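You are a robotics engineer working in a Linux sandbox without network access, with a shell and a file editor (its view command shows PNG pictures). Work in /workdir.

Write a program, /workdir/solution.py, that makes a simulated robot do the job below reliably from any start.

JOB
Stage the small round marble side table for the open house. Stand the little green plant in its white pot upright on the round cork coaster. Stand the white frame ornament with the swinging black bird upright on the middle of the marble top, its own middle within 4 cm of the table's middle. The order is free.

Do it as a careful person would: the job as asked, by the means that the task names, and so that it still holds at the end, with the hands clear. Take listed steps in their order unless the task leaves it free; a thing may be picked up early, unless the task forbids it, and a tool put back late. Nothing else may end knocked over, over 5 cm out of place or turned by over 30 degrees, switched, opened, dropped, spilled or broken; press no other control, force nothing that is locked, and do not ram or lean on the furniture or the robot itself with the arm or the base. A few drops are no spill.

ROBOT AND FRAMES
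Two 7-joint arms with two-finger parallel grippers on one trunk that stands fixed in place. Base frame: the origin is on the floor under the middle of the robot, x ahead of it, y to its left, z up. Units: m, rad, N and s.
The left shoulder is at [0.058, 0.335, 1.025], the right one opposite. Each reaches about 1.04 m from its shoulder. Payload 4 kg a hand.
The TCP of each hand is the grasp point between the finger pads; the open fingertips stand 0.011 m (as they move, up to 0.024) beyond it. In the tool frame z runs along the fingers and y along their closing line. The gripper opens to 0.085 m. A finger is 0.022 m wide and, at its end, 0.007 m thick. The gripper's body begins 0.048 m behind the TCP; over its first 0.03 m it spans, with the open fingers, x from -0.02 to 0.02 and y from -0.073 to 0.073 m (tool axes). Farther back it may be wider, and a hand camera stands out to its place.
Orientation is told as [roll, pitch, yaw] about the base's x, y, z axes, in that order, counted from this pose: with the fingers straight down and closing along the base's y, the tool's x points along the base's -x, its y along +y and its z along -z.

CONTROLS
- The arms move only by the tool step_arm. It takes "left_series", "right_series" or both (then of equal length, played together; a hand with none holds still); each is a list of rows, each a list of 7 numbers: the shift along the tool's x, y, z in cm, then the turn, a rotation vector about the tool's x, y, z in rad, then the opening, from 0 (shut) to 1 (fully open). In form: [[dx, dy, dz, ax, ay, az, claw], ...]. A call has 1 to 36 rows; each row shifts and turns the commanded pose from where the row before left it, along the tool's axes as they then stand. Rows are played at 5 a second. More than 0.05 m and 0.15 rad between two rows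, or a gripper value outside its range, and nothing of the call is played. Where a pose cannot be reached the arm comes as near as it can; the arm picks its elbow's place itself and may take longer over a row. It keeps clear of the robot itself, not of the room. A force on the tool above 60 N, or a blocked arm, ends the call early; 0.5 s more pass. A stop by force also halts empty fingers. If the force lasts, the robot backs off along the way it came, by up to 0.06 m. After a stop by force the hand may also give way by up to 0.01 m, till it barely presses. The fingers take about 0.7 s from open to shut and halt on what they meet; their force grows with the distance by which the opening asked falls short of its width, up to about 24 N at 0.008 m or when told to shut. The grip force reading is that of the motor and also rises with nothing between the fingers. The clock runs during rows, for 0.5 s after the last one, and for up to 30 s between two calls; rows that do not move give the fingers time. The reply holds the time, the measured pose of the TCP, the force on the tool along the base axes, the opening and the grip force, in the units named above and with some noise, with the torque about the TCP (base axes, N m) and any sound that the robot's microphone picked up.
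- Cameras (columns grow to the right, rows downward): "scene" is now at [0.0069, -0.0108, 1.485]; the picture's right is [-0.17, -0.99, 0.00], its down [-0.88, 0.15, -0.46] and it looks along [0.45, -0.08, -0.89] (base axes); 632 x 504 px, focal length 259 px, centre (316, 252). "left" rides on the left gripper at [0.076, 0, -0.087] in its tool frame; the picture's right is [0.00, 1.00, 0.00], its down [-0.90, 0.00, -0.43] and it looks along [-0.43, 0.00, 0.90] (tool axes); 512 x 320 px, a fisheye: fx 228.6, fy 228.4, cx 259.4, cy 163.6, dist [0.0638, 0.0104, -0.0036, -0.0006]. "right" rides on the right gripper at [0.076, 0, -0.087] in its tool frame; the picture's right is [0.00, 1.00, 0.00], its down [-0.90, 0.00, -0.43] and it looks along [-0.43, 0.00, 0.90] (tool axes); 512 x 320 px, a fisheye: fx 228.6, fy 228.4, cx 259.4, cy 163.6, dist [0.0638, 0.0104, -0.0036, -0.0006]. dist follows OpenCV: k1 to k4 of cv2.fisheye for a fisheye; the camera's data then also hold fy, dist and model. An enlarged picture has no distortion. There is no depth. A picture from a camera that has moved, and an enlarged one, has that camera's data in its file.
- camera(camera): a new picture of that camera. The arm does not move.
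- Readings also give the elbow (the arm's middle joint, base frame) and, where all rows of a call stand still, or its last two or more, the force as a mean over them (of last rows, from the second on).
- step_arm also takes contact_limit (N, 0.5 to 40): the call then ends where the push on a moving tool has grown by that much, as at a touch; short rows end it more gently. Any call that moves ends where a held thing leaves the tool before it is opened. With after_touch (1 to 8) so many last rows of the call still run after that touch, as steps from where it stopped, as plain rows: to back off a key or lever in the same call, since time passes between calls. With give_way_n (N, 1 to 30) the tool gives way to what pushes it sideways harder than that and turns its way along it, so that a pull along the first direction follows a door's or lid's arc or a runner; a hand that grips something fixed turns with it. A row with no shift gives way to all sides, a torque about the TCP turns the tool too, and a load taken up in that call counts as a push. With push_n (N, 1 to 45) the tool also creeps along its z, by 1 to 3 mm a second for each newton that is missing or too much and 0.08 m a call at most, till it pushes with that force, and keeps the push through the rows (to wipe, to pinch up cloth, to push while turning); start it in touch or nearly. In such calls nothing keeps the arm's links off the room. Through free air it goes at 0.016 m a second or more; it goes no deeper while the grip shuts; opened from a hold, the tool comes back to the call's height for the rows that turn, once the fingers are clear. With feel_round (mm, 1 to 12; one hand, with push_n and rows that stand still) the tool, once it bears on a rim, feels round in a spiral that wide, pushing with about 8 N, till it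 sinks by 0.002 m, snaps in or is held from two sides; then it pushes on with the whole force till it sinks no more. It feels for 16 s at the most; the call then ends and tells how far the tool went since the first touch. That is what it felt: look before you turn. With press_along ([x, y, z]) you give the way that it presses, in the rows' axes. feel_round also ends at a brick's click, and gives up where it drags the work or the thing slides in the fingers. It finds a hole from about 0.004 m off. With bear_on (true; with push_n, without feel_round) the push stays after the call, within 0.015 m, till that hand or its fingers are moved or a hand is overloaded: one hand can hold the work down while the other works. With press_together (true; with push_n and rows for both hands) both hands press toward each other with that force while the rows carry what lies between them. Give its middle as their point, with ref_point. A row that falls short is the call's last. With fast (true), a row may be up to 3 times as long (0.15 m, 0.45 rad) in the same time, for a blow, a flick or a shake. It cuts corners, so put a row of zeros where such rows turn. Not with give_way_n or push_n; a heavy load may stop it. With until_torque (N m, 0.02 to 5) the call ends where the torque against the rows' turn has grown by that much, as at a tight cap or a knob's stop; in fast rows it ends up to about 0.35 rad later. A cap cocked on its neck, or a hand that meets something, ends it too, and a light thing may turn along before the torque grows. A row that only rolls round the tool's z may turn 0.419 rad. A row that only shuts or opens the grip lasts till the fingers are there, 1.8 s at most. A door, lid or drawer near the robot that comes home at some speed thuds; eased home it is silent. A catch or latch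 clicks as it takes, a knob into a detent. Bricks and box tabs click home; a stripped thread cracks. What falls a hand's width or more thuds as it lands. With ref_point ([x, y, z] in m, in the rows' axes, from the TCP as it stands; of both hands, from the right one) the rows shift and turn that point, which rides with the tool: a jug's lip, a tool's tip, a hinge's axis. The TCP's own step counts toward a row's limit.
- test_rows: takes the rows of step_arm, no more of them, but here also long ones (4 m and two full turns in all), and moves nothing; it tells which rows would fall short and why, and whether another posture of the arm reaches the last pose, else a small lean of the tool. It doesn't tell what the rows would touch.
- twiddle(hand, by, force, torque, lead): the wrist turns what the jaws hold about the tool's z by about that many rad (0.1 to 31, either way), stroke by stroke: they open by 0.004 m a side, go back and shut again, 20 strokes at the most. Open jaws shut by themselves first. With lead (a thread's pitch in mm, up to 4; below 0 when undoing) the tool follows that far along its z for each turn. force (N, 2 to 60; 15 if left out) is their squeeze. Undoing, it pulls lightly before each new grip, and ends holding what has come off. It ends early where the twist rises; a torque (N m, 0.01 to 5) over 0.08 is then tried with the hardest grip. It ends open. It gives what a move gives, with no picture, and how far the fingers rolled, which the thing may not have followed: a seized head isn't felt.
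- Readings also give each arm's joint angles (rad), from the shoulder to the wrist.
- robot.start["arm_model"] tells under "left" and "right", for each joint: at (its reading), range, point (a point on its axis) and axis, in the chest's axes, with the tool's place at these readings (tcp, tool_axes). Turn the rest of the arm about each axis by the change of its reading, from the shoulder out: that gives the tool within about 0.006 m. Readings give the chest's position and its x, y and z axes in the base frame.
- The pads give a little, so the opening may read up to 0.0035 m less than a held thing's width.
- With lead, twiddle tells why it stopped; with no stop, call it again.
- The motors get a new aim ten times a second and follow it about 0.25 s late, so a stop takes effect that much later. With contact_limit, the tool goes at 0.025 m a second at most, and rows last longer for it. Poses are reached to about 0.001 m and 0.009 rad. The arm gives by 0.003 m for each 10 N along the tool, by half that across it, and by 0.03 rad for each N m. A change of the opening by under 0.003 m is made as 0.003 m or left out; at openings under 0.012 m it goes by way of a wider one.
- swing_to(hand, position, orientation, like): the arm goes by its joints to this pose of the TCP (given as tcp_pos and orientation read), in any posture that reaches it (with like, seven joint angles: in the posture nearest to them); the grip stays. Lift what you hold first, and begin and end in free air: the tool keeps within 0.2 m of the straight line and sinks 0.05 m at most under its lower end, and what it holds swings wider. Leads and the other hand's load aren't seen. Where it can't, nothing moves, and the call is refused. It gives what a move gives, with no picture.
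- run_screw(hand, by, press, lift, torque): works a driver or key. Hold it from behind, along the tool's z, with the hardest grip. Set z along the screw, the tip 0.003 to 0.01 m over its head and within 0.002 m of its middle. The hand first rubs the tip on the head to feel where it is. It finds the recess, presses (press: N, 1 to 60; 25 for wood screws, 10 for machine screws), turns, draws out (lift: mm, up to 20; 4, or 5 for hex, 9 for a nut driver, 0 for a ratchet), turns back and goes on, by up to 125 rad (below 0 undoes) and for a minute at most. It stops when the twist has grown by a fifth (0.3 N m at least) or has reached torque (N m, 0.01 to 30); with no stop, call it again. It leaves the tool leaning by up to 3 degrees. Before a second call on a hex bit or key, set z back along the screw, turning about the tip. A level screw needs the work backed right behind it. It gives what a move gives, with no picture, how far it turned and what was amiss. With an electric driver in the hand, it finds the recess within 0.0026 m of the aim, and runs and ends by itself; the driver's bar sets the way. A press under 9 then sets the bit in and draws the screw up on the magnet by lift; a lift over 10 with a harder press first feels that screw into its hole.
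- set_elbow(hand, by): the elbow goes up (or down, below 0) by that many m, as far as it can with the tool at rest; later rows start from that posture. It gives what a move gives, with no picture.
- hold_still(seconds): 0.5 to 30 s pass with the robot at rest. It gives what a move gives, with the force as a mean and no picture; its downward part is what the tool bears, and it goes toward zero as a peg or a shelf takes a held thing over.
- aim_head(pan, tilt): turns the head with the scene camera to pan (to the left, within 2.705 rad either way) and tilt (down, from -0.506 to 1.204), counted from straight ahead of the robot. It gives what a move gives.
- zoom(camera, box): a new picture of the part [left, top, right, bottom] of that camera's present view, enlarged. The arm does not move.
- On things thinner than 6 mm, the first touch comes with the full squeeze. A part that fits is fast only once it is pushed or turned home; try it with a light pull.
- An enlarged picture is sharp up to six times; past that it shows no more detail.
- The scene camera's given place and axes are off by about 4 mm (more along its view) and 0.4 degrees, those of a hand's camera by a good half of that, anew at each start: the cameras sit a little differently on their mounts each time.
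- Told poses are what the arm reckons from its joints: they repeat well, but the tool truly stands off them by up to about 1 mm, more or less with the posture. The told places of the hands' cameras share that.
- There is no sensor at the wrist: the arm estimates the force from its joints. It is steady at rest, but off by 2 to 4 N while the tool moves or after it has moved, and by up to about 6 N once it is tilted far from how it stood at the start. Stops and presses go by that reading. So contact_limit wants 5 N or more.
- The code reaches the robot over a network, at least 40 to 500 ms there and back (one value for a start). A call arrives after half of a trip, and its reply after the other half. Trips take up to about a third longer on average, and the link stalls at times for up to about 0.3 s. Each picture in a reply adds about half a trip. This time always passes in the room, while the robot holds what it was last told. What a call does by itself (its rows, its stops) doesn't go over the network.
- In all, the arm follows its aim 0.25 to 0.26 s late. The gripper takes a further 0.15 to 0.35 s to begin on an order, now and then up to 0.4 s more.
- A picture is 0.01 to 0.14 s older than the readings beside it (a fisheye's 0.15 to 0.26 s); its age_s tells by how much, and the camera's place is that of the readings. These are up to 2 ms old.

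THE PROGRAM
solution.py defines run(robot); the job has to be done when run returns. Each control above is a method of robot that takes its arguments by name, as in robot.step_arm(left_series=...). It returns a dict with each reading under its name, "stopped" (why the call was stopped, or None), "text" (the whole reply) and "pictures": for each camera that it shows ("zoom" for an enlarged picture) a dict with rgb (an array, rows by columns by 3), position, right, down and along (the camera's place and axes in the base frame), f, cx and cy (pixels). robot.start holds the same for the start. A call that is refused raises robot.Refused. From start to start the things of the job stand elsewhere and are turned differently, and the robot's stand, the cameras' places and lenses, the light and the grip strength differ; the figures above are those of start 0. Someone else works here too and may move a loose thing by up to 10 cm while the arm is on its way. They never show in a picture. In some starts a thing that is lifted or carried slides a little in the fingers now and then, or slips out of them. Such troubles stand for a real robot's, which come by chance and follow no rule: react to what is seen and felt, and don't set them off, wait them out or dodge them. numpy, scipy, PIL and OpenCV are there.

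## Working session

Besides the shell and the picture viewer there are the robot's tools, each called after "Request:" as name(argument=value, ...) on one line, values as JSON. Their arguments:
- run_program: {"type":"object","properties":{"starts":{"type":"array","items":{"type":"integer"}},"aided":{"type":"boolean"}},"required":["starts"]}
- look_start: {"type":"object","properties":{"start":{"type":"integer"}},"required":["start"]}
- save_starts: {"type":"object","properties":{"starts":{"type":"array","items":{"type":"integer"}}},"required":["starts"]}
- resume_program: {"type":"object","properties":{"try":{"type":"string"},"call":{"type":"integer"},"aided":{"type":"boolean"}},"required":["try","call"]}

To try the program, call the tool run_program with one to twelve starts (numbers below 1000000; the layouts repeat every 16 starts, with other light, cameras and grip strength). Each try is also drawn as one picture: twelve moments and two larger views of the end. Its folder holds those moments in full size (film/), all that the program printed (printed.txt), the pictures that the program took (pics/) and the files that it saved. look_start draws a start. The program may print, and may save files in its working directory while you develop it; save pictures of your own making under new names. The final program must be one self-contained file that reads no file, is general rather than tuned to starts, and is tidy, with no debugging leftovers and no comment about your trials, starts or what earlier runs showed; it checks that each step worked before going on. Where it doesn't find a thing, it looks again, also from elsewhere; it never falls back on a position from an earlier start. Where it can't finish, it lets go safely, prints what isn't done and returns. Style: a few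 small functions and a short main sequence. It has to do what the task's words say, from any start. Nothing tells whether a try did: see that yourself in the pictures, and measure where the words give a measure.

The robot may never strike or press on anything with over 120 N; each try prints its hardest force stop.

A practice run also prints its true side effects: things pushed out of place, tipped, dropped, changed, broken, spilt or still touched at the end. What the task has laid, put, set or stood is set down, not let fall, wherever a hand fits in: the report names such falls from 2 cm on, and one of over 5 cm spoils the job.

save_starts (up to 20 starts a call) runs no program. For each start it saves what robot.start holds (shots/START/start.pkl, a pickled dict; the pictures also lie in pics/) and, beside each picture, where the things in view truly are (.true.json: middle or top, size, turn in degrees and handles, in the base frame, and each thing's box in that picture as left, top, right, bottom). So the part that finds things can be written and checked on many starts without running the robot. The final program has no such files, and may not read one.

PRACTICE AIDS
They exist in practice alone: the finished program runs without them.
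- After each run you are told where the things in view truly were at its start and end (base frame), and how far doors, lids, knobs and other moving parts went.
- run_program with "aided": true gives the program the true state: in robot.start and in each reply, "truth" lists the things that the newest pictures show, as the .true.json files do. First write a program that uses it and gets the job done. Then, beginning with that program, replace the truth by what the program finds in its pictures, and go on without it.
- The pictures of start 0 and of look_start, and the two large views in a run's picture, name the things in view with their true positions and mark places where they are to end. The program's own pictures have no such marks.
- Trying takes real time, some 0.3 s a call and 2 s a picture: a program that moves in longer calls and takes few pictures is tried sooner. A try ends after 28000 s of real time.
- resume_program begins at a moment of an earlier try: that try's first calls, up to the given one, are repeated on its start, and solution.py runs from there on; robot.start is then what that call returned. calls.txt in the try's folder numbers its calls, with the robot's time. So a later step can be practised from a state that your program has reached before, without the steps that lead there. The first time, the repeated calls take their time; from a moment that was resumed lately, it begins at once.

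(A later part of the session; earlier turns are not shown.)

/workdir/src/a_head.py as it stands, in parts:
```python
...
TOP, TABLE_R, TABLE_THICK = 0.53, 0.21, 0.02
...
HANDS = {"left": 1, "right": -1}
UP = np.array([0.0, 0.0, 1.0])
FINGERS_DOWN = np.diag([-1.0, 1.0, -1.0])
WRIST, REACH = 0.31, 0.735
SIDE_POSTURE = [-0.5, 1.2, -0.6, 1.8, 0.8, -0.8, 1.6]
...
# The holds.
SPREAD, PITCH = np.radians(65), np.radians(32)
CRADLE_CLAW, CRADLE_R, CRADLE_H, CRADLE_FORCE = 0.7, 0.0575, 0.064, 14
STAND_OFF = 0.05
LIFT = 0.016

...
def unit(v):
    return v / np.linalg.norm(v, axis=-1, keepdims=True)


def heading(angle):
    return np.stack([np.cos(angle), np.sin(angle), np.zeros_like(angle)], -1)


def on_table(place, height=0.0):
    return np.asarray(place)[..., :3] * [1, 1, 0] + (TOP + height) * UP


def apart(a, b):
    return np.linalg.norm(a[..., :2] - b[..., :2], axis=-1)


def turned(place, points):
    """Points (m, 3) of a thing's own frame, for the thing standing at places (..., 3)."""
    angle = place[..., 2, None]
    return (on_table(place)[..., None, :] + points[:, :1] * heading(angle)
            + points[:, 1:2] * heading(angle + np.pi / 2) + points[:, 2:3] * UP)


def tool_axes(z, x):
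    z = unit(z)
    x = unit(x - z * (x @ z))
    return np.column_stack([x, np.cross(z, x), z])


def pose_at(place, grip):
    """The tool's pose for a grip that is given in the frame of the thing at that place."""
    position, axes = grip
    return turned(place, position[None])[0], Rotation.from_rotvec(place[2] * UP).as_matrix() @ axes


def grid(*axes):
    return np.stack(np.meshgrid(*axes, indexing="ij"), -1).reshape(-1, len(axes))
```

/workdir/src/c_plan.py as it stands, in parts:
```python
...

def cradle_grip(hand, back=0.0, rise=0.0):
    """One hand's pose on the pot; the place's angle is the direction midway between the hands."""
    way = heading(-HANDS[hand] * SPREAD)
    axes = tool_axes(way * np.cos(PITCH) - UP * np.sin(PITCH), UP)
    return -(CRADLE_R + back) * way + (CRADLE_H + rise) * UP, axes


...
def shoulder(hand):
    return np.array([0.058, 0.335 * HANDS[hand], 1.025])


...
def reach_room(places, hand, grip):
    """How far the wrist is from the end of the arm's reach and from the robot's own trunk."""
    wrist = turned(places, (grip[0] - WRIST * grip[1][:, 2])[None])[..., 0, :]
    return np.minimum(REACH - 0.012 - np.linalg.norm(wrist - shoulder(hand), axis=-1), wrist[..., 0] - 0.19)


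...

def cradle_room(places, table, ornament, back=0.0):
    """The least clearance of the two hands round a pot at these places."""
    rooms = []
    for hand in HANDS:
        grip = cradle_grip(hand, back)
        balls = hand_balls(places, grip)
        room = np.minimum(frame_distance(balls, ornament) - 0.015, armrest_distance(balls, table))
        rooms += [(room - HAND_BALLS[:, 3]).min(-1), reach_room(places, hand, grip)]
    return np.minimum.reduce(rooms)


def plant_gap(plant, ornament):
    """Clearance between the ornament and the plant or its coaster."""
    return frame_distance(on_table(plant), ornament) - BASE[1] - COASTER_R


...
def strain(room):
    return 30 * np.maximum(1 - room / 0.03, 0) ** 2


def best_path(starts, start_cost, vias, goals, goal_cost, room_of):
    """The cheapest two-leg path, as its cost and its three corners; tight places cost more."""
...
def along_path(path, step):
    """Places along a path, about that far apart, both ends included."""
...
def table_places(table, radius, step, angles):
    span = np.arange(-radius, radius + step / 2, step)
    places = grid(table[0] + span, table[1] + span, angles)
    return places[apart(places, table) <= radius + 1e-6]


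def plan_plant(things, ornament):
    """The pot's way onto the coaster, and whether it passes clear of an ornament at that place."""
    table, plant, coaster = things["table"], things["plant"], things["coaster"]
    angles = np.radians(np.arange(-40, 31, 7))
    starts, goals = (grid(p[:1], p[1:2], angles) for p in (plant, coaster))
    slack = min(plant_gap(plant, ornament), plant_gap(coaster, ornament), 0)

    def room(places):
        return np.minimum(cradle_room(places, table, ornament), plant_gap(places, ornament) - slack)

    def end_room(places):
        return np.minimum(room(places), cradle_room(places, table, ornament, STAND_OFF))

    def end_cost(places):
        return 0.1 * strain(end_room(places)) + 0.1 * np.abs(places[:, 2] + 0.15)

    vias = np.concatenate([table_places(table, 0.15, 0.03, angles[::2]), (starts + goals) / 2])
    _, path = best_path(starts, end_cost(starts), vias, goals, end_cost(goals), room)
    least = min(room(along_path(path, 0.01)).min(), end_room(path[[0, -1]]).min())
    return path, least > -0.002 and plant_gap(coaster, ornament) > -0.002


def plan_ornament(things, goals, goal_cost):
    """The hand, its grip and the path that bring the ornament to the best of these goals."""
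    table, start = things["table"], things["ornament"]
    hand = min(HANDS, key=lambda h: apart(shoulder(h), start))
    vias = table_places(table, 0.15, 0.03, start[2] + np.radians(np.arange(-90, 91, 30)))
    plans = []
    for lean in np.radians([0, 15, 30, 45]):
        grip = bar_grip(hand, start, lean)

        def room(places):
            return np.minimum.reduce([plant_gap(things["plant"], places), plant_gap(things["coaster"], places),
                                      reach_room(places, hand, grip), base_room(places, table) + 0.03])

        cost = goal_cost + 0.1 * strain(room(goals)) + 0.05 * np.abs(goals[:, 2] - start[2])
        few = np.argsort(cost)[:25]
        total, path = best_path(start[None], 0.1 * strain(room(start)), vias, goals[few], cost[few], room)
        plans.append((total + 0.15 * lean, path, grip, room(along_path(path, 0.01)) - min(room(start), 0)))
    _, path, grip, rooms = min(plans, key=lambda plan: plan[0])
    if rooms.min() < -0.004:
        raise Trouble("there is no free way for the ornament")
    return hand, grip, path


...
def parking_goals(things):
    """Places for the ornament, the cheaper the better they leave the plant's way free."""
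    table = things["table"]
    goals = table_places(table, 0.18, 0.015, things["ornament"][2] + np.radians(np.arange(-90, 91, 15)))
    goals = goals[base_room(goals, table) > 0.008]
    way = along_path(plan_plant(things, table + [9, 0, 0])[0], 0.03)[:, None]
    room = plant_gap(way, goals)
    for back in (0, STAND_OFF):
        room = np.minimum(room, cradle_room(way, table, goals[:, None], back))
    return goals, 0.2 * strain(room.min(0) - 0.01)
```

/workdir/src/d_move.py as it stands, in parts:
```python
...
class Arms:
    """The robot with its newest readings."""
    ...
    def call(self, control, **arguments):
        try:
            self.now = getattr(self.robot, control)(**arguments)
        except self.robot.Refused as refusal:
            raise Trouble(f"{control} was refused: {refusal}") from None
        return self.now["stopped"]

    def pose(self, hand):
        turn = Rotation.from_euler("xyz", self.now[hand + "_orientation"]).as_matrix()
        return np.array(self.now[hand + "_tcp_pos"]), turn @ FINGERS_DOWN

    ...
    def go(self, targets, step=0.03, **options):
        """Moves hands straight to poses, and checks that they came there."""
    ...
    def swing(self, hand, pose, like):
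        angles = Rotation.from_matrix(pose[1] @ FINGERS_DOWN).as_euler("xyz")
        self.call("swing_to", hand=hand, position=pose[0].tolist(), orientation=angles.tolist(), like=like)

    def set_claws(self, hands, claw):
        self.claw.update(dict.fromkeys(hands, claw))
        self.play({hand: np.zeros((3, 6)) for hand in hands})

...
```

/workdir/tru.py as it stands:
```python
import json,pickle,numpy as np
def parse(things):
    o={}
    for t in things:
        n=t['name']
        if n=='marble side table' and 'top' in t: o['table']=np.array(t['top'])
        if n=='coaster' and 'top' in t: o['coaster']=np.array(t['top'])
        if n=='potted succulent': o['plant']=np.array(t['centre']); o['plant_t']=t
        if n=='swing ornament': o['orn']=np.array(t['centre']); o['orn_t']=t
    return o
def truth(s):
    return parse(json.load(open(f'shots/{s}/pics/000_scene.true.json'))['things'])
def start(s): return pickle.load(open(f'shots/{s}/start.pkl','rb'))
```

```bash
cd /workdir/src; python - <<'E'
import re
a=open('a_head.py').read()
a=a.replace('''WRIST, REACH = 0.31, 0.735''','''WRIST, REACH_NEAR, REACH_FAR = 0.31, 0.255, 0.723''')
a=a.replace('''SPREAD, PITCH = np.radians(65), np.radians(32)
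CRADLE_CLAW, CRADLE_R, CRADLE_H, CRADLE_FORCE = 0.7, 0.0575, 0.064, 14
STAND_OFF = 0.05
LIFT = 0.016''','''SPREADS, PITCH = np.radians([84, 78, 72, 66]), np.radians(32)
CRADLE_CLAW, CRADLE_R, CRADLE_H, CRADLE_FORCE = 0.72, 0.055, 0.033, 15
STAND_OFF, ABOVE = 0.05, 0.28
LIFT = 0.018''')
open('a_head.py','w').write(a)
c=open('c_plan.py').read()
c=c.replace('''def cradle_grip(hand, back=0.0, rise=0.0):
    """One hand's pose on the pot; the place's angle is the direction midway between the hands."""
    way = heading(-HANDS[hand] * SPREAD)
    axes = tool_axes(way * np.cos(PITCH) - UP * np.sin(PITCH), UP)
''','''def cradle_grip(hand, spread, back=0.0, rise=0.0):
    """One hand's pose on the pot; the place's angle is the direction midway between the hands."""
    way, pitch = heading(-HANDS[hand] * spread), PITCH + rise
    axes = tool_axes(way * np.cos(pitch) - UP * np.sin(pitch), UP)
''')
c=c.replace('''    """How far the wrist is from the end of the arm's reach and from the robot's own trunk."""
    wrist = turned(places, (grip[0] - WRIST * grip[1][:, 2])[None])[..., 0, :]
    return np.minimum(REACH - 0.012 - np.linalg.norm(wrist - shoulder(hand), axis=-1), wrist[..., 0] - 0.19)
''','''    """How far the wrist is from both ends of the arm's reach and from the robot's own trunk."""
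    wrist = turned(places, (grip[0] - WRIST * grip[1][:, 2])[None])[..., 0, :]
    reach = np.linalg.norm(wrist - shoulder(hand), axis=-1)
    return np.minimum.reduce([REACH_FAR - reach, reach - REACH_NEAR, wrist[..., 0] - 0.19])
''')
c=c.replace('''def cradle_room(places, table, ornament, back=0.0):''','''def cradle_room(places, table, ornament, *stance):''')
c=c.replace('''grip = cradle_grip(hand, back)''','''grip = cradle_grip(hand, *stance)''')
i=c.index('def plan_plant'); j=c.index('def plan_ornament')
c=c[:i]+'''def plant_path(things, ornament, spread):
    """The pot's way onto the coaster and its least clearance, with the ornament at that place."""
    table, plant, coaster = things["table"], things["plant"], things["coaster"]
    angles = np.radians(np.arange(-40, 31, 5))
    starts, goals = (grid(p[:1], p[1:2], angles) for p in (plant, coaster))
    slack = min(plant_gap(plant, ornament) - 0.01, plant_gap(coaster, ornament) - 0.01, 0)

    def room(places):
        return np.minimum(cradle_room(places, table, ornament, spread), plant_gap(places, ornament) - slack)

    def end_room(places):
        return np.minimum.reduce([room(places)] + [cradle_room(places, table, ornament, spread, STAND_OFF, rise)
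                                                   for rise in np.linspace(0, ABOVE, 5)])

    def end_cost(places):
        return 0.1 * strain(end_room(places)) + 0.1 * np.abs(places[:, 2] + 0.15)

    vias = np.concatenate([table_places(table, 0.15, 0.03, angles[::3]), (starts + goals) / 2])
    _, path = best_path(starts, end_cost(starts), vias, goals, end_cost(goals), room)
    return path, min(room(along_path(path, 0.01)).min(), end_room(path[[0, -1]]).min())


def plan_plant(things):
    """The widest spread of the hands that passes clear of everything, with its path; or None."""
    if plant_gap(things["coaster"], things["ornament"]) > -0.002:
        for spread in SPREADS:
            path, room = plant_path(things, things["ornament"], spread)
            if room > (0.008 if spread > SPREADS[-1] else -0.002):
                return spread, path
    return None


'''+c[j:]
c=c.replace('''    way = along_path(plan_plant(things, table + [9, 0, 0])[0], 0.03)[:, None]''','''    way = along_path(plant_path(things, table + [9, 0, 0], SPREADS[-1])[0], 0.03)[:, None]''')
c=c.replace('cradle_room(way, table, goals[:, None], back)','cradle_room(way, table, goals[:, None], SPREADS[-1], back)')
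open('c_plan.py','w').write(c)
E
cat a_head.py c_plan.py > ../plan_only.py; cd ..; cat > tspread.py <<'E'
import plan_only as S, numpy as np, time
from tru import *
for s in range(16):
    t=truth(s); th=dict(table=t['table']*[1,1,0],coaster=t['coaster']*[1,1,0],plant=t['plant']*[1,1,0],ornament=np.array([*t['orn'][:2],np.radians(t['orn_t']['yaw'])]))
    out=[]
    for sp in S.SPREADS:
        p,r=S.plant_path(th,th['ornament'],sp); p2,r2=S.plant_path(th,th['table']+[9,0,0],sp)
        out.append('%.0f: %6.3f (%6.3f) %4.0f %4.0f'%(np.degrees(sp),r,r2,np.degrees(p[0,2]),np.degrees(p[2,2])))
    t0=time.time(); pl=S.plan_plant(th)
    print('%2d'%s,' | '.join(out), pl and '%.0f'%np.degrees(pl[0]),'%.1fs'%(time.time()-t0))
E
python tspread.py
```

```text
 0 84: -0.013 ( 0.025)  -10   -5 | 78: -0.004 ( 0.027)  -10   -5 | 72:  0.004 ( 0.029)  -10    0 | 66:  0.010 ( 0.030)  -10    0 66 1.8s
 1 84:  0.030 ( 0.030)  -10  -10 | 78:  0.027 ( 0.027)  -10    0 | 72:  0.019 ( 0.019)  -10    0 | 66: -0.013 (-0.013)  -10    0 84 0.5s
 2 84:  0.001 ( 0.001)  -10  -10 | 78:  0.002 ( 0.002)  -10   -5 | 72:  0.003 ( 0.003)  -10    0 | 66: -0.027 (-0.027)  -10    0 None 1.9s
 3 84: -0.014 (-0.014)    0  -15 | 78:  0.000 ( 0.000)    0  -20 | 72:  0.016 ( 0.016)    0  -20 | 66:  0.031 ( 0.031)  -10  -25 72 1.3s
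 4 84: -0.036 ( 0.003)   -5  -15 | 78: -0.015 ( 0.019)  -10  -20 | 72:  0.001 ( 0.034)  -10  -15 | 66:  0.026 ( 0.036)  -15  -10 66 1.9s
 5 84: -0.001 ( 0.026)   -5  -15 | 78:  0.015 ( 0.031)   -5  -10 | 72:  0.034 ( 0.037)  -10  -10 | 66:  0.046 ( 0.057)  -10  -10 78 1.0s
 6 84: -0.037 (-0.037)    0  -25 | 78: -0.024 (-0.024)   -5  -25 | 72: -0.007 (-0.004)  -10  -30 | 66:  0.001 ( 0.007)  -10  -30 66 1.9s
 7 84:  0.003 ( 0.003)  -10  -30 | 78:  0.005 ( 0.005)  -10  -25 | 72:  0.007 ( 0.007)  -10  -20 | 66:  0.006 ( 0.006)  -10  -15 66 1.7s
 8 84: -0.024 (-0.015)  -10  -25 | 78: -0.013 (-0.013)  -10  -25 | 72: -0.014 (-0.014)  -10  -20 | 66: -0.019 (-0.019)   -5  -15 None 1.6s
 9 84: -0.004 (-0.000)  -10  -25 | 78: -0.005 (-0.005)  -10  -20 | 72: -0.004 (-0.004)  -10  -10 | 66: -0.002 (-0.002)  -10   -5 None 2.0s
10 84:  0.001 ( 0.016)  -15  -10 | 78:  0.013 ( 0.013)  -10  -15 | 72:  0.011 ( 0.011)   -5   -5 | 66:  0.012 ( 0.012)    0    0 78 1.1s
11 84:  0.030 ( 0.034)  -10  -10 | 78:  0.040 ( 0.042)  -10  -10 | 72:  0.029 ( 0.029)  -10  -10 | 66:  0.035 ( 0.035)  -10    0 84 0.5s
12 84: -0.030 (-0.022)  -10  -25 | 78: -0.028 (-0.021)  -10  -20 | 72: -0.019 (-0.019)    5  -20 | 66: -0.020 (-0.020)   -5  -15 None 2.1s
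13 84: -0.008 ( 0.033)   -5  -15 | 78:  0.017 ( 0.041)  -10  -10 | 72:  0.030 ( 0.050)  -10  -10 | 66:  0.036 ( 0.062)  -10  -10 78 1.0s
14 84: -0.032 (-0.032)  -10  -20 | 78: -0.031 (-0.031)  -10  -15 | 72: -0.029 (-0.029)  -10  -10 | 66: -0.033 (-0.033)  -10   -5 None 2.1s
15 84:  0.006 ( 0.006)  -20  -25 | 78:  0.002 ( 0.002)  -20  -15 | 72:  0.004 ( 0.004)  -15  -10 | 66:  0.005 ( 0.005)  -10   -5 66 2.2s
```

```bash
cd /workdir; cat > tspread2.py <<'E'
import plan_only as S, numpy as np, time, sys
from tru import *
S.CRADLE_H=float(sys.argv[1]); S.PITCH=np.radians(float(sys.argv[2]))
for s in range(16):
    t=truth(s); th=dict(table=t['table']*[1,1,0],coaster=t['coaster']*[1,1,0],plant=t['plant']*[1,1,0],ornament=np.array([*t['orn'][:2],np.radians(t['orn_t']['yaw'])]))
    out=[]
    for sp in S.SPREADS:
        p,r=S.plant_path(th,th['ornament'],sp)
        out.append('%.0f: %6.3f %4.0f %4.0f'%(np.degrees(sp),r,np.degrees(p[0,2]),np.degrees(p[2,2])))
    print('%2d'%s,' | '.join(out), (th['coaster']-th['table'])[:2].round(3))
E
(python tspread2.py .048 36 > a.txt & python tspread2.py .04 40 > b.txt; wait); cat a.txt; echo; cat b.txt
```

```text
 0 84: -0.007  -10    0 | 78:  0.002  -10    0 | 72:  0.009  -10    0 | 66:  0.010  -10    0 [-0.042 -0.047]
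 1 84:  0.031  -10  -10 | 78:  0.039  -10    0 | 72:  0.021  -10    0 | 66: -0.008  -10    5 [-0.134 -0.061]
 2 84:  0.013  -10  -10 | 78:  0.012  -10   -5 | 72:  0.007  -10    0 | 66: -0.020  -10    5 [-0.116 -0.094]
 3 84: -0.007    0  -15 | 78:  0.016    0  -20 | 72:  0.028   -5  -20 | 66:  0.030  -10  -15 [-0.095 -0.111]
 4 84: -0.032  -10  -15 | 78: -0.015  -10  -15 | 72:  0.008  -15  -10 | 66:  0.028  -15  -10 [-0.045 -0.042]
 5 84:  0.002   -5  -10 | 78:  0.021  -10  -10 | 72:  0.034  -10  -10 | 66:  0.045  -10  -10 [-0.087 -0.04 ]
 6 84: -0.022   -5  -25 | 78: -0.013  -10  -25 | 72: -0.004  -10  -25 | 66:  0.007  -10  -25 [-0.042 -0.135]
 7 84:  0.016  -10  -30 | 78:  0.018  -10  -25 | 72:  0.018  -10  -20 | 66:  0.014  -10  -15 [-0.082 -0.115]
 8 84: -0.017  -10  -20 | 78: -0.008  -10  -20 | 72: -0.007  -10  -15 | 66: -0.005  -10  -10 [-0.036 -0.11 ]
 9 84:  0.005  -10  -20 | 78:  0.009  -10  -15 | 72:  0.010  -10  -10 | 66:  0.012  -10   -5 [-0.1   -0.118]
10 84:  0.012  -15  -10 | 78:  0.021  -10  -10 | 72:  0.023   -5   -5 | 66:  0.023    0    0 [-0.105 -0.086]
11 84:  0.030  -10  -10 | 78:  0.040  -10  -10 | 72:  0.039  -10  -10 | 66:  0.035  -10   -5 [-0.134 -0.06 ]
12 84: -0.025  -10  -25 | 78: -0.023  -10  -15 | 72: -0.012  -10  -20 | 66: -0.014  -10  -10 [-0.059 -0.143]
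13 84: -0.003  -10  -15 | 78:  0.023  -10  -10 | 72:  0.030  -10  -10 | 66:  0.036  -10  -10 [-0.134 -0.061]
14 84: -0.020  -10  -20 | 78: -0.022  -10  -15 | 72: -0.024  -10   -5 | 66: -0.023  -10    0 [-0.07  -0.144]
15 84:  0.014  -20  -20 | 78:  0.015  -20  -15 | 72:  0.017  -15  -10 | 66:  0.019  -10   -5 [-0.105 -0.109]

 0 84: -0.008  -10    0 | 78:  0.001  -10    0 | 72:  0.009  -10    0 | 66:  0.010  -10    0 [-0.042 -0.047]
 1 84:  0.036  -10  -10 | 78:  0.031  -10   -5 | 72:  0.026  -10    0 | 66:  0.005  -10    5 [-0.134 -0.061]
 2 84:  0.012  -10  -10 | 78:  0.013  -10   -5 | 72:  0.012  -10    0 | 66: -0.006  -10    5 [-0.116 -0.094]
 3 84: -0.010    0  -15 | 78:  0.014   -5  -20 | 72:  0.028   -5  -25 | 66:  0.037  -10  -20 [-0.095 -0.111]
 4 84: -0.027  -10  -15 | 78: -0.014  -10  -15 | 72:  0.012  -15  -10 | 66:  0.028  -15  -10 [-0.045 -0.042]
 5 84:  0.001   -5  -10 | 78:  0.024  -10  -10 | 72:  0.034  -10  -10 | 66:  0.045  -10  -10 [-0.087 -0.04 ]
 6 84: -0.025   -5  -25 | 78: -0.014  -10  -30 | 72: -0.003  -10  -30 | 66:  0.004  -10  -30 [-0.042 -0.135]
 7 84:  0.019  -10  -35 | 78:  0.016  -10  -30 | 72:  0.017  -10  -20 | 66:  0.019  -10  -15 [-0.082 -0.115]
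 8 84: -0.020  -10  -20 | 78: -0.011  -10  -20 | 72: -0.001  -10  -20 | 66: -0.005  -10  -15 [-0.036 -0.11 ]
 9 84:  0.004  -10  -20 | 78:  0.012  -10  -20 | 72:  0.008  -10  -15 | 66:  0.009  -10   -5 [-0.1   -0.118]
10 84:  0.011  -15  -10 | 78:  0.020  -10  -10 | 72:  0.021  -10   -5 | 66:  0.022   -5    0 [-0.105 -0.086]
11 84:  0.031  -10  -10 | 78:  0.041  -10  -10 | 72:  0.050  -10  -10 | 66:  0.032  -10  -10 [-0.134 -0.06 ]
12 84: -0.024  -10  -25 | 78: -0.024  -10  -20 | 72: -0.012  -10  -20 | 66: -0.011  -10  -15 [-0.059 -0.143]
13 84:  0.003  -10  -15 | 78:  0.024  -10  -10 | 72:  0.030  -10  -10 | 66:  0.036  -10  -10 [-0.134 -0.061]
14 84: -0.024  -10  -20 | 78: -0.023  -10  -15 | 72: -0.023  -10  -10 | 66: -0.027  -10    0 [-0.07  -0.144]
15 84:  0.016  -25  -25 | 78:  0.013  -20  -15 | 72:  0.014  -15  -10 | 66:  0.016  -10   -5 [-0.105 -0.109]
```

```bash
cd /workdir/src; cat > e_exp.py <<'E'

import pickle
LAST={}; LOG=[]
def truth(arms):
    t=arms.now.get('truth') or []
    for x in (t['things'] if isinstance(t,dict) else t):
        n=x['name']
        if n=='marble side table': LAST['table']=np.array([*(x.get('top') or x['centre'])[:2],0])
        if n=='potted succulent':
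            a=np.radians(x['yaw']); LAST['plant']=np.array([*x['centre'][:2],0])+.002*heading(a)-.0043*heading(a+np.pi/2); LAST['pt']=x
        if n=='swing ornament': LAST['ornament']=np.array([*x['centre'][:2],np.radians(x['yaw'])]); LAST['ot']=x
    return dict(LAST)
def lookout(hand,table):
    way=heading(-HANDS[hand]*np.radians(78))
    return on_table(table,.33)-.25*way, tool_axes(way*np.cos(.5)-UP*np.sin(.5),UP)
def rise(h,n): return np.tile([0,0,h/n,0],(n,1))
def snap(arms,tag):
    views={c:arms.robot.camera(camera=c)['pictures'][c] for c in HANDS}; t=truth(arms)
    LOG.append(dict(tag=tag,views=views,truth=t,poses={h:arms.pose(h) for h in HANDS}))
def state(arms):
    t=truth(arms); r=arms.now; p=t['pt']
    l,rr=arms.pose('left')[0],arms.pose('right')[0]; s=unit((l-rr)*[1,1,0]); q=(t['plant']-(l+rr)/2)*[1,1,0]
    return f"[gap{np.linalg.norm(l-rr)*1e3:4.0f} a{q@np.cross(s,UP)*1e3:3.0f} s{q@s*1e3:3.0f} z{(p['centre'][2]-.605)*1e3:3.0f} t{p['tilt']} F{r['left_grasp_force']:.0f},{r['right_grasp_force']:.0f}{' STOP '+r['stopped'][:60] if r['stopped'] else ''}]"
def run(robot):
    global CRADLE_H,PITCH
    arms=Arms(robot); t=truth(arms); PITCH=np.radians(34)
    def carry(steps):
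        p,a=arms.pose('right'); pot=p+CRADLE_R*unit(a[:,2]*[1,1,0])
        return arms.carry(HANDS,steps,push_n=CRADLE_FORCE,press_together=True,ref_point=((pot-p)@a).tolist())
    try:
        arms.go({h:(arms.pose(h)[0]*[1,1,0]+.97*UP,arms.pose(h)[1]) for h in HANDS})
        for h in HANDS:
            p,a=lookout(h,t['table']); arms.swing(h,(p+.09*UP,a),SIDE_POSTURE)
        arms.go({h:lookout(h,t['table']) for h in HANDS})
        arms.call('aim_head',pan=float(np.arctan2(t['table'][1],t['table'][0])),tilt=float(np.arctan2(.9,t['table'][0])))
        robot.camera(camera='scene')
        arms.set_claws(HANDS,CRADLE_CLAW); t=truth(arms); home=t['plant'].copy()
        first=True
        for mid,sp,CRADLE_H in [(m,s,z) for m in (-25,-12,0) for s in (66,78) for z in (.062,.036)]:
            t=truth(arms); place=t['plant']+[0,0,np.radians(mid)]; spread=np.radians(sp)
            if min(cradle_room(place,t['table'],t['ornament'],spread,b) for b in (0,STAND_OFF))<.008: continue
            if first:
                arms.go({h:pose_at(place,cradle_grip(h,spread,STAND_OFF,ABOVE)) for h in HANDS}); first=False
                place[:2]=truth(arms)['plant'][:2]
            arms.go({h:pose_at(place,cradle_grip(h,spread,STAND_OFF)) for h in HANDS},step=.02)
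            snap(arms,'standoff')
            place[:2]=truth(arms)['plant'][:2]; yaw=LAST['pt']['yaw']
            arms.go({h:(lambda p,a:(p+HANDS[h]*.018*heading(place[2]+np.pi/2),a))(*pose_at(place,cradle_grip(h,spread,-.003))) for h in HANDS},step=.008)
            az=[int((mid+180-HANDS[h]*sp+d-yaw+180)%360-180) for h in HANDS for d in (-40,40)]
            out=f"mid{mid:4d} sp{sp} h{CRADLE_H} az{az} "
            s=carry(rise(0,8)); out+=state(arms); snap(arms,'pressed'); up=0
            if not s: s=carry(rise(LIFT,4)); out+=state(arms); snap(arms,'lifted')
            d=np.clip(home-truth(arms)['plant'],-.02,.02)
            if not s: s=carry([[-.008,0,0,.02]]*3+[[.008+d[0]/3,d[1]/3,0,-.02]]*3); out+=state(arms)
            dz=TOP+CRADLE_H-.001-arms.pose('right')[0][2]
            if not s: s=carry(rise(dz,5)); out+=state(arms)
            p0=truth(arms)['plant']
            tg={h:(arms.pose(h)[0]-STAND_OFF*unit(arms.pose(h)[1][:,2]*[1,1,0]),arms.pose(h)[1]) for h in HANDS}
            arms.claw.update(left=CRADLE_CLAW+.04,right=CRADLE_CLAW+.04)
            for k in range(3):
                try: arms.go(tg,step=.006); break
                except Trouble as e: out+=' retry'
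            arms.claw.update(left=CRADLE_CLAW,right=CRADLE_CLAW)
            print(out,'rel %.0f'%(1e3*apart(p0,truth(arms)['plant'])))
    except Trouble as e:
        print('TROUBLE',e,arms.now['text'][-600:])
    pickle.dump(LOG,open('log.pkl','wb'))
E
cat a_head.py c_plan.py d_move.py e_exp.py > ../solution.py
```

```text
(no output)
```

Request:
run_program(starts=[18,23,27,31,17,29], aided=true)

```text
start 18: the program ran to its end; ended at 52 s after 32 calls; force stops 0; side effects: none; picture: runs/014_start18/film.png
truly, at the start (base frame, m): potted succulent middle [0.475, 0.116, 0.605], turned 36.0 degrees; coaster top [0.416, -0.049, 0.536], turned -76.0 degrees; swing ornament middle [0.618, -0.075, 0.659], turned -149.0 degrees; marble side table top [0.532, 0.045, 0.53], turned -45.0 degrees; bird swing middle [0.617, -0.074, 0.634], turned to -1.9 degrees (shut -70.0, open 70.0); coaster middle [0.416, -0.049, 0.533], turned -76.0 degrees
truly, at the end (base frame, m): potted succulent middle [0.548, 0.025, 0.605], turned 77.0 degrees; coaster top [0.416, -0.049, 0.536], turned -76.0 degrees; swing ornament middle [0.618, -0.075, 0.659], turned -149.0 degrees; marble side table top [0.532, 0.045, 0.53], turned -45.0 degrees; coaster middle [0.416, -0.049, 0.533], turned -76.0 degrees; marble side table middle [0.532, 0.045, 0.265], turned -45.0 degrees; bird swing middle [0.617, -0.074, 0.634], turned to -1.9 degrees (shut -70.0, open 70.0)
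truly, parts that move: bird swing turns from -70 (shut) to 70 (open) degrees: -1.9 at the start, -1.9 to -1.9 on the way, -1.9 at the end
mid -25 sp66 h0.062 az[11, 91, 143, -137] [gap 133 a 60 s  3 z  0 t0 F5,6][gap 107 a 70 s 13 z  4 t6 F1,1][gap 103 a 71 s 14 z  4 t5 F4,4][gap  83 a 78 s  7 z  0 t0 F0,0] rel 0
mid -25 sp66 h0.036 az[-22, 58, 110, -170] [gap  98 a 23 s -1 z  0 t0 F0,16][gap 101 a 24 s  1 z  6 t9 F0,6 STOP stopped in row 4 (left hand): the held thing left the tool; ] rel 17

start 23: the program ran to its end; ended at 205 s after 165 calls; force stops 0; side effects: none; picture: runs/014_start23/film.png
truly, at the start (base frame, m): potted succulent middle [0.597, 0.111, 0.605], turned -16.0 degrees; coaster top [0.523, -0.072, 0.536], turned -17.0 degrees; swing ornament middle [0.728, -0.014, 0.659], turned -127.0 degrees; marble side table top [0.605, 0.043, 0.53], turned -45.0 degrees; bird swing middle [0.727, -0.014, 0.634], turned to -1.9 degrees (shut -70.0, open 70.0); coaster middle [0.523, -0.072, 0.533], turned -17.0 degrees; marble side table middle [0.605, 0.043, 0.265], turned -45.0 degrees
truly, at the end (base frame, m): potted succulent middle [0.599, 0.109, 0.605], turned -15.0 degrees; coaster top [0.523, -0.072, 0.536], turned -17.0 degrees; swing ornament middle [0.728, -0.014, 0.659], turned -127.0 degrees; marble side table top [0.605, 0.043, 0.53], turned -45.0 degrees; coaster middle [0.523, -0.072, 0.533], turned -17.0 degrees; marble side table middle [0.605, 0.043, 0.265], turned -45.0 degrees; bird swing middle [0.728, -0.014, 0.634], turned to -1.8 degrees (shut -70.0, open 70.0)
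truly, parts that move: bird swing turns from -70 (shut) to 70 (open) degrees: -1.9 at the start, -1.9 to -1.8 on the way, -1.8 at the end
mid -25 sp66 h0.062 az[65, 145, -163, -83] [gap  99 a 28 s -4 z  0 t0 F1,5][gap 101 a 25 s -3 z 14 t6 F1,6][gap 102 a 24 s -4 z 12 t12 F5,6][gap 100 a 27 s -3 z  1 t2 F2,6] retry rel 7
mid -25 sp66 h0.036 az[72, 152, -156, -76] [gap 101 a 24 s -0 z  0 t0 F22,1][gap  97 a 26 s -3 z 16 t4 F4,5][gap  96 a 25 s -2 z 16 t3 F4,6][gap  96 a 25 s -3 z  3 t3 F4,6] retry rel 13
mid -25 sp78 h0.062 az[67, 147, -137, -57] [gap 114 a 14 s -5 z  0 t0 F0,5][gap 113 a 14 s -5 z 15 t3 F1,5][gap 110 a 11 s -3 z  8 t13 F9,19][gap 114 a 16 s -3 z  2 t2 F0,1 STOP stopped in row 5 (left hand): the held thing left the tool; ] rel 3
mid -25 sp78 h0.036 az[70, 150, -134, -54] [gap 103 a 12 s -1 z  0 t0 F18,6][gap 108 a 12 s -3 z  2 t3 F2,4 STOP stopped in row 4 (right hand): the held thing left the tool;] rel 1
mid -12 sp66 h0.062 az[98, 178, -130, -50] [gap 120 a 35 s-10 z  0 t0 F4,4][gap 121 a 34 s-11 z 15 t3 F5,4][gap 120 a 34 s -9 z 14 t3 F6,5][gap 120 a 34 s -9 z  2 t3 F6,5] retry rel 5
mid -12 sp66 h0.036 az[102, -178, -126, -46] [gap  98 a 25 s -3 z  4 t5 F3,14][gap  99 a 26 s -5 z 18 t7 F13,10][gap  95 a 18 s -2 z 13 t11 F18,6][gap  96 a 21 s -2 z  4 t6 F17,7] retry rel 6
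mid -12 sp78 h0.062 az[88, 168, -116, -36] [gap 111 a 15 s -4 z  0 t0 F2,21][gap 111 a 15 s -4 z 15 t1 F1,20][gap 113 a 16 s -3 z  4 t6 F0,0 STOP stopped in row 6 (right hand): the held thing left the tool;] rel 11
mid -12 sp78 h0.036 az[71, 151, -133, -53] [gap 104 a 12 s -1 z  0 t0 F19,17][gap 104 a 12 s -2 z 16 t2 F18,20][gap 108 a 14 s  0 z  4 t7 F0,9 STOP stopped in row 6 (right hand): the held thing left the tool;] rel 3
mid   0 sp66 h0.062 az[97, 177, -131, -51] [gap 124 a 33 s-12 z  0 t0 F4,6][gap 122 a 34 s-10 z 15 t2 F5,5][gap 121 a 34 s-10 z 15 t2 F5,4][gap 121 a 33 s-10 z  2 t2 F5,5] retry rel 5
mid   0 sp66 h0.036 az[102, -178, -126, -46] [gap  97 a 26 s -4 z  3 t4 F3,4][gap  98 a 26 s -5 z 18 t6 F7,6][gap  94 a 25 s -4 z 18 t6 F18,5][gap  95 a 24 s -2 z  4 t5 F18,6] retry rel 9
mid   0 sp78 h0.062 az[88, 168, -116, -36] [gap 111 a 12 s -2 z  0 t0 F1,10][gap 112 a 11 s -3 z 15 t1 F3,10][gap 112 a 12 s -3 z 15 t2 F4,9][gap 112 a 12 s -2 z  1 t1 F4,10] retry rel 4
mid   0 sp78 h0.036 az[71, 151, -133, -53] [gap 104 a 13 s -3 z  0 t0 F7,12][gap 107 a 12 s -3 z  0 t0 F1,1 STOP stopped in row 2 (left hand): the held thing left the tool; ] rel 1

start 27: the program ran to its end; ended at 92 s after 68 calls; force stops 0; side effects: succulent is still touched; picture: runs/014_start27/film.png
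truly, at the start (base frame, m): potted succulent middle [0.562, 0.202, 0.605], turned 73.0 degrees; coaster top [0.479, 0.045, 0.536], turned -45.0 degrees; swing ornament middle [0.653, 0.02, 0.659], turned -138.0 degrees; marble side table top [0.613, 0.105, 0.53], turned -45.0 degrees; bird swing middle [0.652, 0.02, 0.634], turned to -1.9 degrees (shut -70.0, open 70.0); coaster middle [0.479, 0.045, 0.533], turned -45.0 degrees
truly, at the end (base frame, m): potted succulent middle [0.569, 0.211, 0.605], turned 111.0 degrees; coaster top [0.479, 0.045, 0.536], turned -45.0 degrees; swing ornament middle [0.653, 0.02, 0.659], turned -138.0 degrees; marble side table top [0.613, 0.105, 0.53], turned -45.0 degrees; coaster middle [0.479, 0.045, 0.533], turned -45.0 degrees; marble side table middle [0.613, 0.105, 0.265], turned -45.0 degrees; bird swing middle [0.652, 0.02, 0.634], turned to -1.9 degrees (shut -70.0, open 70.0)
truly, parts that move: bird swing turns from -70 (shut) to 70 (open) degrees: -1.9 at the start, -1.9 to -1.9 on the way, -1.9 at the end
mid -25 sp66 h0.062 az[-24, 56, 108, -172] [gap 102 a 42 s  1 z  0 t0 F4,6][gap 101 a 43 s  1 z 14 t5 F6,4][gap 101 a 43 s  0 z 14 t4 F5,5][gap 101 a 42 s  2 z  3 t5 F6,5] retry rel 9
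mid -25 sp66 h0.036 az[-46, 34, 86, 166] [gap 108 a 21 s -3 z  1 t1 F7,18][gap 102 a 21 s -6 z 17 t4 F7,16][gap 102 a 21 s -6 z 17 t5 F7,20][gap 101 a 21 s -6 z  3 t5 F7,20] retry rel 11
mid -25 sp78 h0.062 az[-73, 7, 83, 163] [gap 111 a 13 s  1 z  0 t0 F3,9][gap 111 a 13 s  1 z 16 t3 F4,7][gap 111 a 12 s  1 z 15 t3 F7,4][gap 111 a 12 s  1 z  4 t3 F6,5] retry rel 8
mid -25 sp78 h0.036 az[-88, -8, 68, 148] [gap 106 a 12 s  0 z  0 t0 F3,7][gap 105 a 12 s -3 z 14 t6 F6,5][gap 104 a 12 s -4 z 14 t7 F19,5][gap 105 a 12 s -3 z  4 t7 F19,5] retry rel 12
TROUBLE the left hand did not reach its place (out of reach) 621]
right_tcp_pos: [0.5314, 0.149, 0.5911]
right_orientation: [0.002, 0.972, -2.208]
right_contact_force: [-3.9, -9.3, 1.4]
right_wrist_torque: [0.22, -0.25, -0.36]
right_gripper_width: 0.0629
right_grasp_force: 3.4
right_joint angles: [0.442, 1.499, -0.363, 1.682, 0.188, -0.887, 0.445]
right_elbow: [0.4418, -0.1562, 1.057]
left joints allow a turn about the tool's z of: [1.745, -5.934]
right joints allow a turn about the tool's z of: [5.061, -4.363]
chest position: [-0.0001, -0.0001, 1.0248]
chest axes: [[1.0, 0.0, 0.0001], [0.0, 1.0, 0.0], [-0.0001, 0.0, 1.0]]
head pan, tilt: [0.171, 0.972]

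start 31: the program ran to its end; ended at 190 s after 137 calls; force stops 0; side effects: none; picture: runs/014_start31/film.png
truly, at the start (base frame, m): potted succulent middle [0.591, 0.044, 0.605], turned -149.0 degrees; coaster top [0.48, -0.107, 0.536], turned 118.0 degrees; swing ornament middle [0.684, -0.065, 0.659], turned 45.0 degrees; marble side table top [0.585, 0.002, 0.53], turned -45.0 degrees; bird swing middle [0.685, -0.066, 0.634], turned to -1.9 degrees (shut -70.0, open 70.0); coaster middle [0.48, -0.107, 0.533], turned 118.0 degrees; marble side table middle [0.585, 0.002, 0.265], turned -45.0 degrees
truly, at the end (base frame, m): potted succulent middle [0.578, 0.039, 0.605], turned -120.0 degrees; coaster top [0.48, -0.107, 0.536], turned 118.0 degrees; swing ornament middle [0.684, -0.065, 0.659], turned 45.0 degrees; marble side table top [0.585, 0.002, 0.53], turned -45.0 degrees; coaster middle [0.48, -0.107, 0.533], turned 118.0 degrees; marble side table middle [0.585, 0.002, 0.265], turned -45.0 degrees; bird swing middle [0.685, -0.066, 0.634], turned to -1.8 degrees (shut -70.0, open 70.0)
truly, parts that move: bird swing turns from -70 (shut) to 70 (open) degrees: -1.9 at the start, -1.9 to -1.8 on the way, -1.8 at the end
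mid -25 sp66 h0.062 az[-162, -82, -30, 50] [gap 103 a 24 s  4 z  0 t0 F5,3][gap 105 a 24 s  3 z  1 t1 F2,0 STOP stopped in row 3 (left hand): the held thing left the tool; ] rel 1
mid -25 sp66 h0.036 az[-163, -83, -31, 49] [gap 102 a 23 s  4 z  0 t0 F6,4][gap 101 a 23 s  2 z 16 t3 F6,3][gap 105 a 26 s -4 z 11 t7 F8,0 STOP stopped in row 6 (right hand): the held thing left the tool;] rel 8
mid -25 sp78 h0.062 az[-177, -97, -21, 59] [gap 120 a 10 s  8 z  0 t0 F5,8][gap 120 a 10 s  7 z 16 t1 F5,7][gap 120 a 10 s  7 z 16 t2 F5,7][gap 120 a  9 s  7 z  1 t2 F5,7] retry rel 5
mid -25 sp78 h0.036 az[173, -107, -31, 49] [gap 110 a 12 s  5 z  0 t0 F4,2][gap 110 a 13 s  2 z 16 t3 F5,2][gap 109 a 12 s  2 z 15 t4 F5,1][gap 110 a 12 s  2 z  2 t3 F6,2] retry rel 5
mid -12 sp66 h0.062 az[-163, -83, -31, 49] [gap 103 a 23 s  4 z  0 t0 F5,3][gap 102 a 24 s  5 z 16 t2 F7,2][gap 103 a 27 s  3 z  4 t6 F1,0 STOP stopped in row 1 (left hand): the held thing left the tool; ] rel 6
mid -12 sp66 h0.036 az[-163, -83, -31, 49] [gap 102 a 23 s  4 z  0 t0 F5,2][gap 101 a 23 s  3 z 16 t2 F6,3][gap  98 a 25 s  2 z 15 t3 F7,1][gap  98 a 25 s  0 z  2 t3 F20,1] retry rel 10
mid -12 sp78 h0.062 az[-177, -97, -21, 59] [gap 120 a 11 s  8 z  0 t0 F4,5][gap 120 a 12 s  8 z 16 t1 F4,5][gap 114 a 14 s  4 z  5 t7 F1,0 STOP stopped in row 6 (left hand): the held thing left the tool; ] rel 10
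mid -12 sp78 h0.036 az[171, -109, -33, 47] [gap 110 a 12 s  4 z  0 t0 F5,2][gap 109 a 13 s  3 z 15 t2 F5,2][gap 109 a 12 s  2 z 15 t3 F5,2][gap 109 a 11 s  1 z  2 t3 F5,1] retry rel 6
mid   0 sp66 h0.062 az[-164, -84, -32, 48] [gap 102 a 23 s  4 z  0 t0 F6,3][gap  99 a 25 s  3 z 15 t3 F20,1][gap 104 a 25 s  3 z  4 t8 F0,0 STOP stopped in row 6 (left hand): the held thing left the tool; ] rel 9
mid   0 sp66 h0.036 az[-170, -90, -38, 42] [gap 102 a 22 s  4 z  0 t0 F6,2][gap 100 a 23 s  3 z 15 t1 F6,2][gap 100 a 23 s  3 z 15 t0 F6,2][gap 100 a 22 s  3 z  0 t1 F6,2] retry rel 15

start 17: the program ran to its end; ended at 197 s after 155 calls; force stops 0; side effects: none; picture: runs/014_start17/film.png
truly, at the start (base frame, m): potted succulent middle [0.481, 0.133, 0.605], turned -45.0 degrees; coaster top [0.43, -0.048, 0.536], turned -45.0 degrees; swing ornament middle [0.629, -0.092, 0.659], turned -69.0 degrees; marble side table top [0.564, 0.013, 0.53], turned -45.0 degrees; bird swing middle [0.629, -0.092, 0.634], turned to -1.9 degrees (shut -70.0, open 70.0); coaster middle [0.43, -0.048, 0.533], turned -45.0 degrees
truly, at the end (base frame, m): potted succulent middle [0.472, 0.13, 0.605], turned -14.0 degrees; coaster top [0.43, -0.048, 0.536], turned -45.0 degrees; swing ornament middle [0.629, -0.092, 0.659], turned -69.0 degrees; marble side table top [0.564, 0.013, 0.53], turned -45.0 degrees; coaster middle [0.43, -0.048, 0.533], turned -45.0 degrees; marble side table middle [0.564, 0.013, 0.265], turned -45.0 degrees; bird swing middle [0.629, -0.092, 0.634], turned to -1.8 degrees (shut -70.0, open 70.0)
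truly, parts that move: bird swing turns from -70 (shut) to 70 (open) degrees: -1.9 at the start, -1.9 to -1.8 on the way, -1.8 at the end
mid -25 sp66 h0.062 az[94, 174, -134, -54] [gap 114 a 30 s-12 z  0 t0 F6,8][gap 108 a 35 s -4 z  7 t15 F3,7][gap 103 a 33 s  1 z  7 t14 F3,7][gap 104 a 29 s -1 z  1 t1 F4,5] retry rel 4
mid -25 sp78 h0.062 az[58, 138, -146, -66] [gap 122 a  8 s -7 z  0 t0 F6,15][gap 117 a  8 s-11 z 15 t2 F6,33][gap 117 a  8 s-11 z 15 t3 F6,31][gap 117 a  8 s-11 z  3 t3 F6,30] retry rel 1
mid -25 sp78 h0.036 az[60, 140, -144, -64] [gap 118 a  4 s -7 z  0 t0 F6,4][gap 116 a  5 s-11 z 15 t3 F6,18][gap 116 a  5 s-10 z 14 t3 F7,20][gap 116 a  4 s-10 z  3 t4 F7,20] retry rel 1
mid -12 sp66 h0.062 az[88, 168, -140, -60] [gap  98 a 25 s -4 z  0 t0 F6,6][gap 107 a 26 s -2 z  0 t0 F6,0 STOP stopped in row 1 (right hand): the held thing left the tool;] rel 0
mid -12 sp66 h0.036 az[70, 150, -158, -78] [gap 100 a 24 s -2 z  0 t0 F14,16][gap  96 a 25 s -2 z 16 t2 F8,5][gap  96 a 23 s -2 z 15 t2 F6,7][gap  96 a 24 s -2 z  2 t2 F6,5] retry rel 9
mid -12 sp78 h0.062 az[67, 147, -137, -57] [gap 114 a 13 s -4 z  0 t0 F1,4][gap 113 a 14 s -5 z 15 t2 F1,5][gap 113 a 14 s -5 z 15 t2 F1,6][gap 113 a 14 s -5 z  2 t2 F2,6] retry rel 5
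mid -12 sp78 h0.036 az[71, 151, -133, -53] [gap 103 a 12 s -0 z  0 t0 F19,18][gap 106 a 15 s -1 z 11 t1 F8,2 STOP stopped in row 4 (right hand): the held thing left the tool;] rel 9
mid   0 sp66 h0.062 az[96, 176, -132, -52] [gap 125 a 31 s-15 z  0 t0 F3,7][gap 105 a 46 s  1 z  7 t15 F1,1][gap 101 a 47 s  2 z  7 t15 F6,5][gap  99 a 39 s  2 z  0 t0 F7,3] retry rel 3
mid   0 sp66 h0.036 az[116, -164, -112, -32] [gap  96 a 23 s -0 z  0 t0 F4,4][gap  96 a 22 s -2 z 15 t1 F14,20][gap  99 a 23 s  0 z 15 t2 F12,21][gap  97 a 23 s  1 z  7 t4 F0,0 STOP stopped in row 1 (right hand): the held thing left the tool;] rel 10
mid   0 sp78 h0.062 az[81, 161, -123, -43] [gap 113 a 14 s -4 z  0 t0 F1,4][gap 113 a 14 s -5 z 15 t1 F1,5][gap 113 a 14 s -5 z 15 t2 F2,5][gap 112 a 14 s -4 z  0 t1 F1,5] retry rel 5
mid   0 sp78 h0.036 az[71, 151, -133, -53] [gap 106 a 13 s  1 z  0 t0 F17,1][gap 104 a 13 s  0 z 16 t1 F18,8][gap 103 a 12 s  0 z 15 t3 F4,4][gap 103 a 12 s  0 z  2 t3 F18,5] retry rel 6

start 29: the program ran to its end; ended at 70 s after 36 calls; force stops 0; side effects: succulent tipped; succulent is still touched; picture: runs/014_start29/film.png
truly, at the start (base frame, m): potted succulent middle [0.704, 0.062, 0.605], turned -172.0 degrees; coaster top [0.619, -0.095, 0.536], turned -45.0 degrees; swing ornament middle [0.767, -0.116, 0.659], turned -137.0 degrees; marble side table top [0.753, -0.034, 0.53], turned -45.0 degrees; bird swing middle [0.766, -0.115, 0.634], turned to -1.9 degrees (shut -70.0, open 70.0); coaster middle [0.619, -0.095, 0.533], turned -45.0 degrees
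truly, at the end (base frame, m): potted succulent middle [0.689, -0.086, 0.603], turned -141.0 degrees; coaster top [0.619, -0.095, 0.536], turned -45.0 degrees; swing ornament middle [0.767, -0.117, 0.659], turned -136.0 degrees; coaster middle [0.619, -0.095, 0.533], turned -45.0 degrees; marble side table middle [0.753, -0.034, 0.265], turned -45.0 degrees; bird swing middle [0.768, -0.118, 0.634], turned to -0.7 degrees (shut -70.0, open 70.0)
truly, parts that move: bird swing turns from -70 (shut) to 70 (open) degrees: -1.9 at the start, -1.9 to 0.9 on the way, -0.7 at the end
mid -25 sp66 h0.062 az[-139, -59, -7, 73] [gap 108 a 52 s  4 z  0 t0 F4,5][gap 107 a 57 s  5 z  8 t23 F5,5][gap 106 a 57 s  5 z  8 t23 F6,5][gap  94 a 44 s 11 z  5 t9 F3,3] retry rel 47
mid -25 sp66 h0.036 az[159, -121, -69, 11] [gap 104 a 26 s-10 z  9 t46 F5,5][gap 104 a 27 s -9 z 26 t46 F5,5][gap  88 a 22 s-10 z 32 t41 F4,2][gap  87 a 21 s -9 z 15 t41 F6,3] retry rel 45
```

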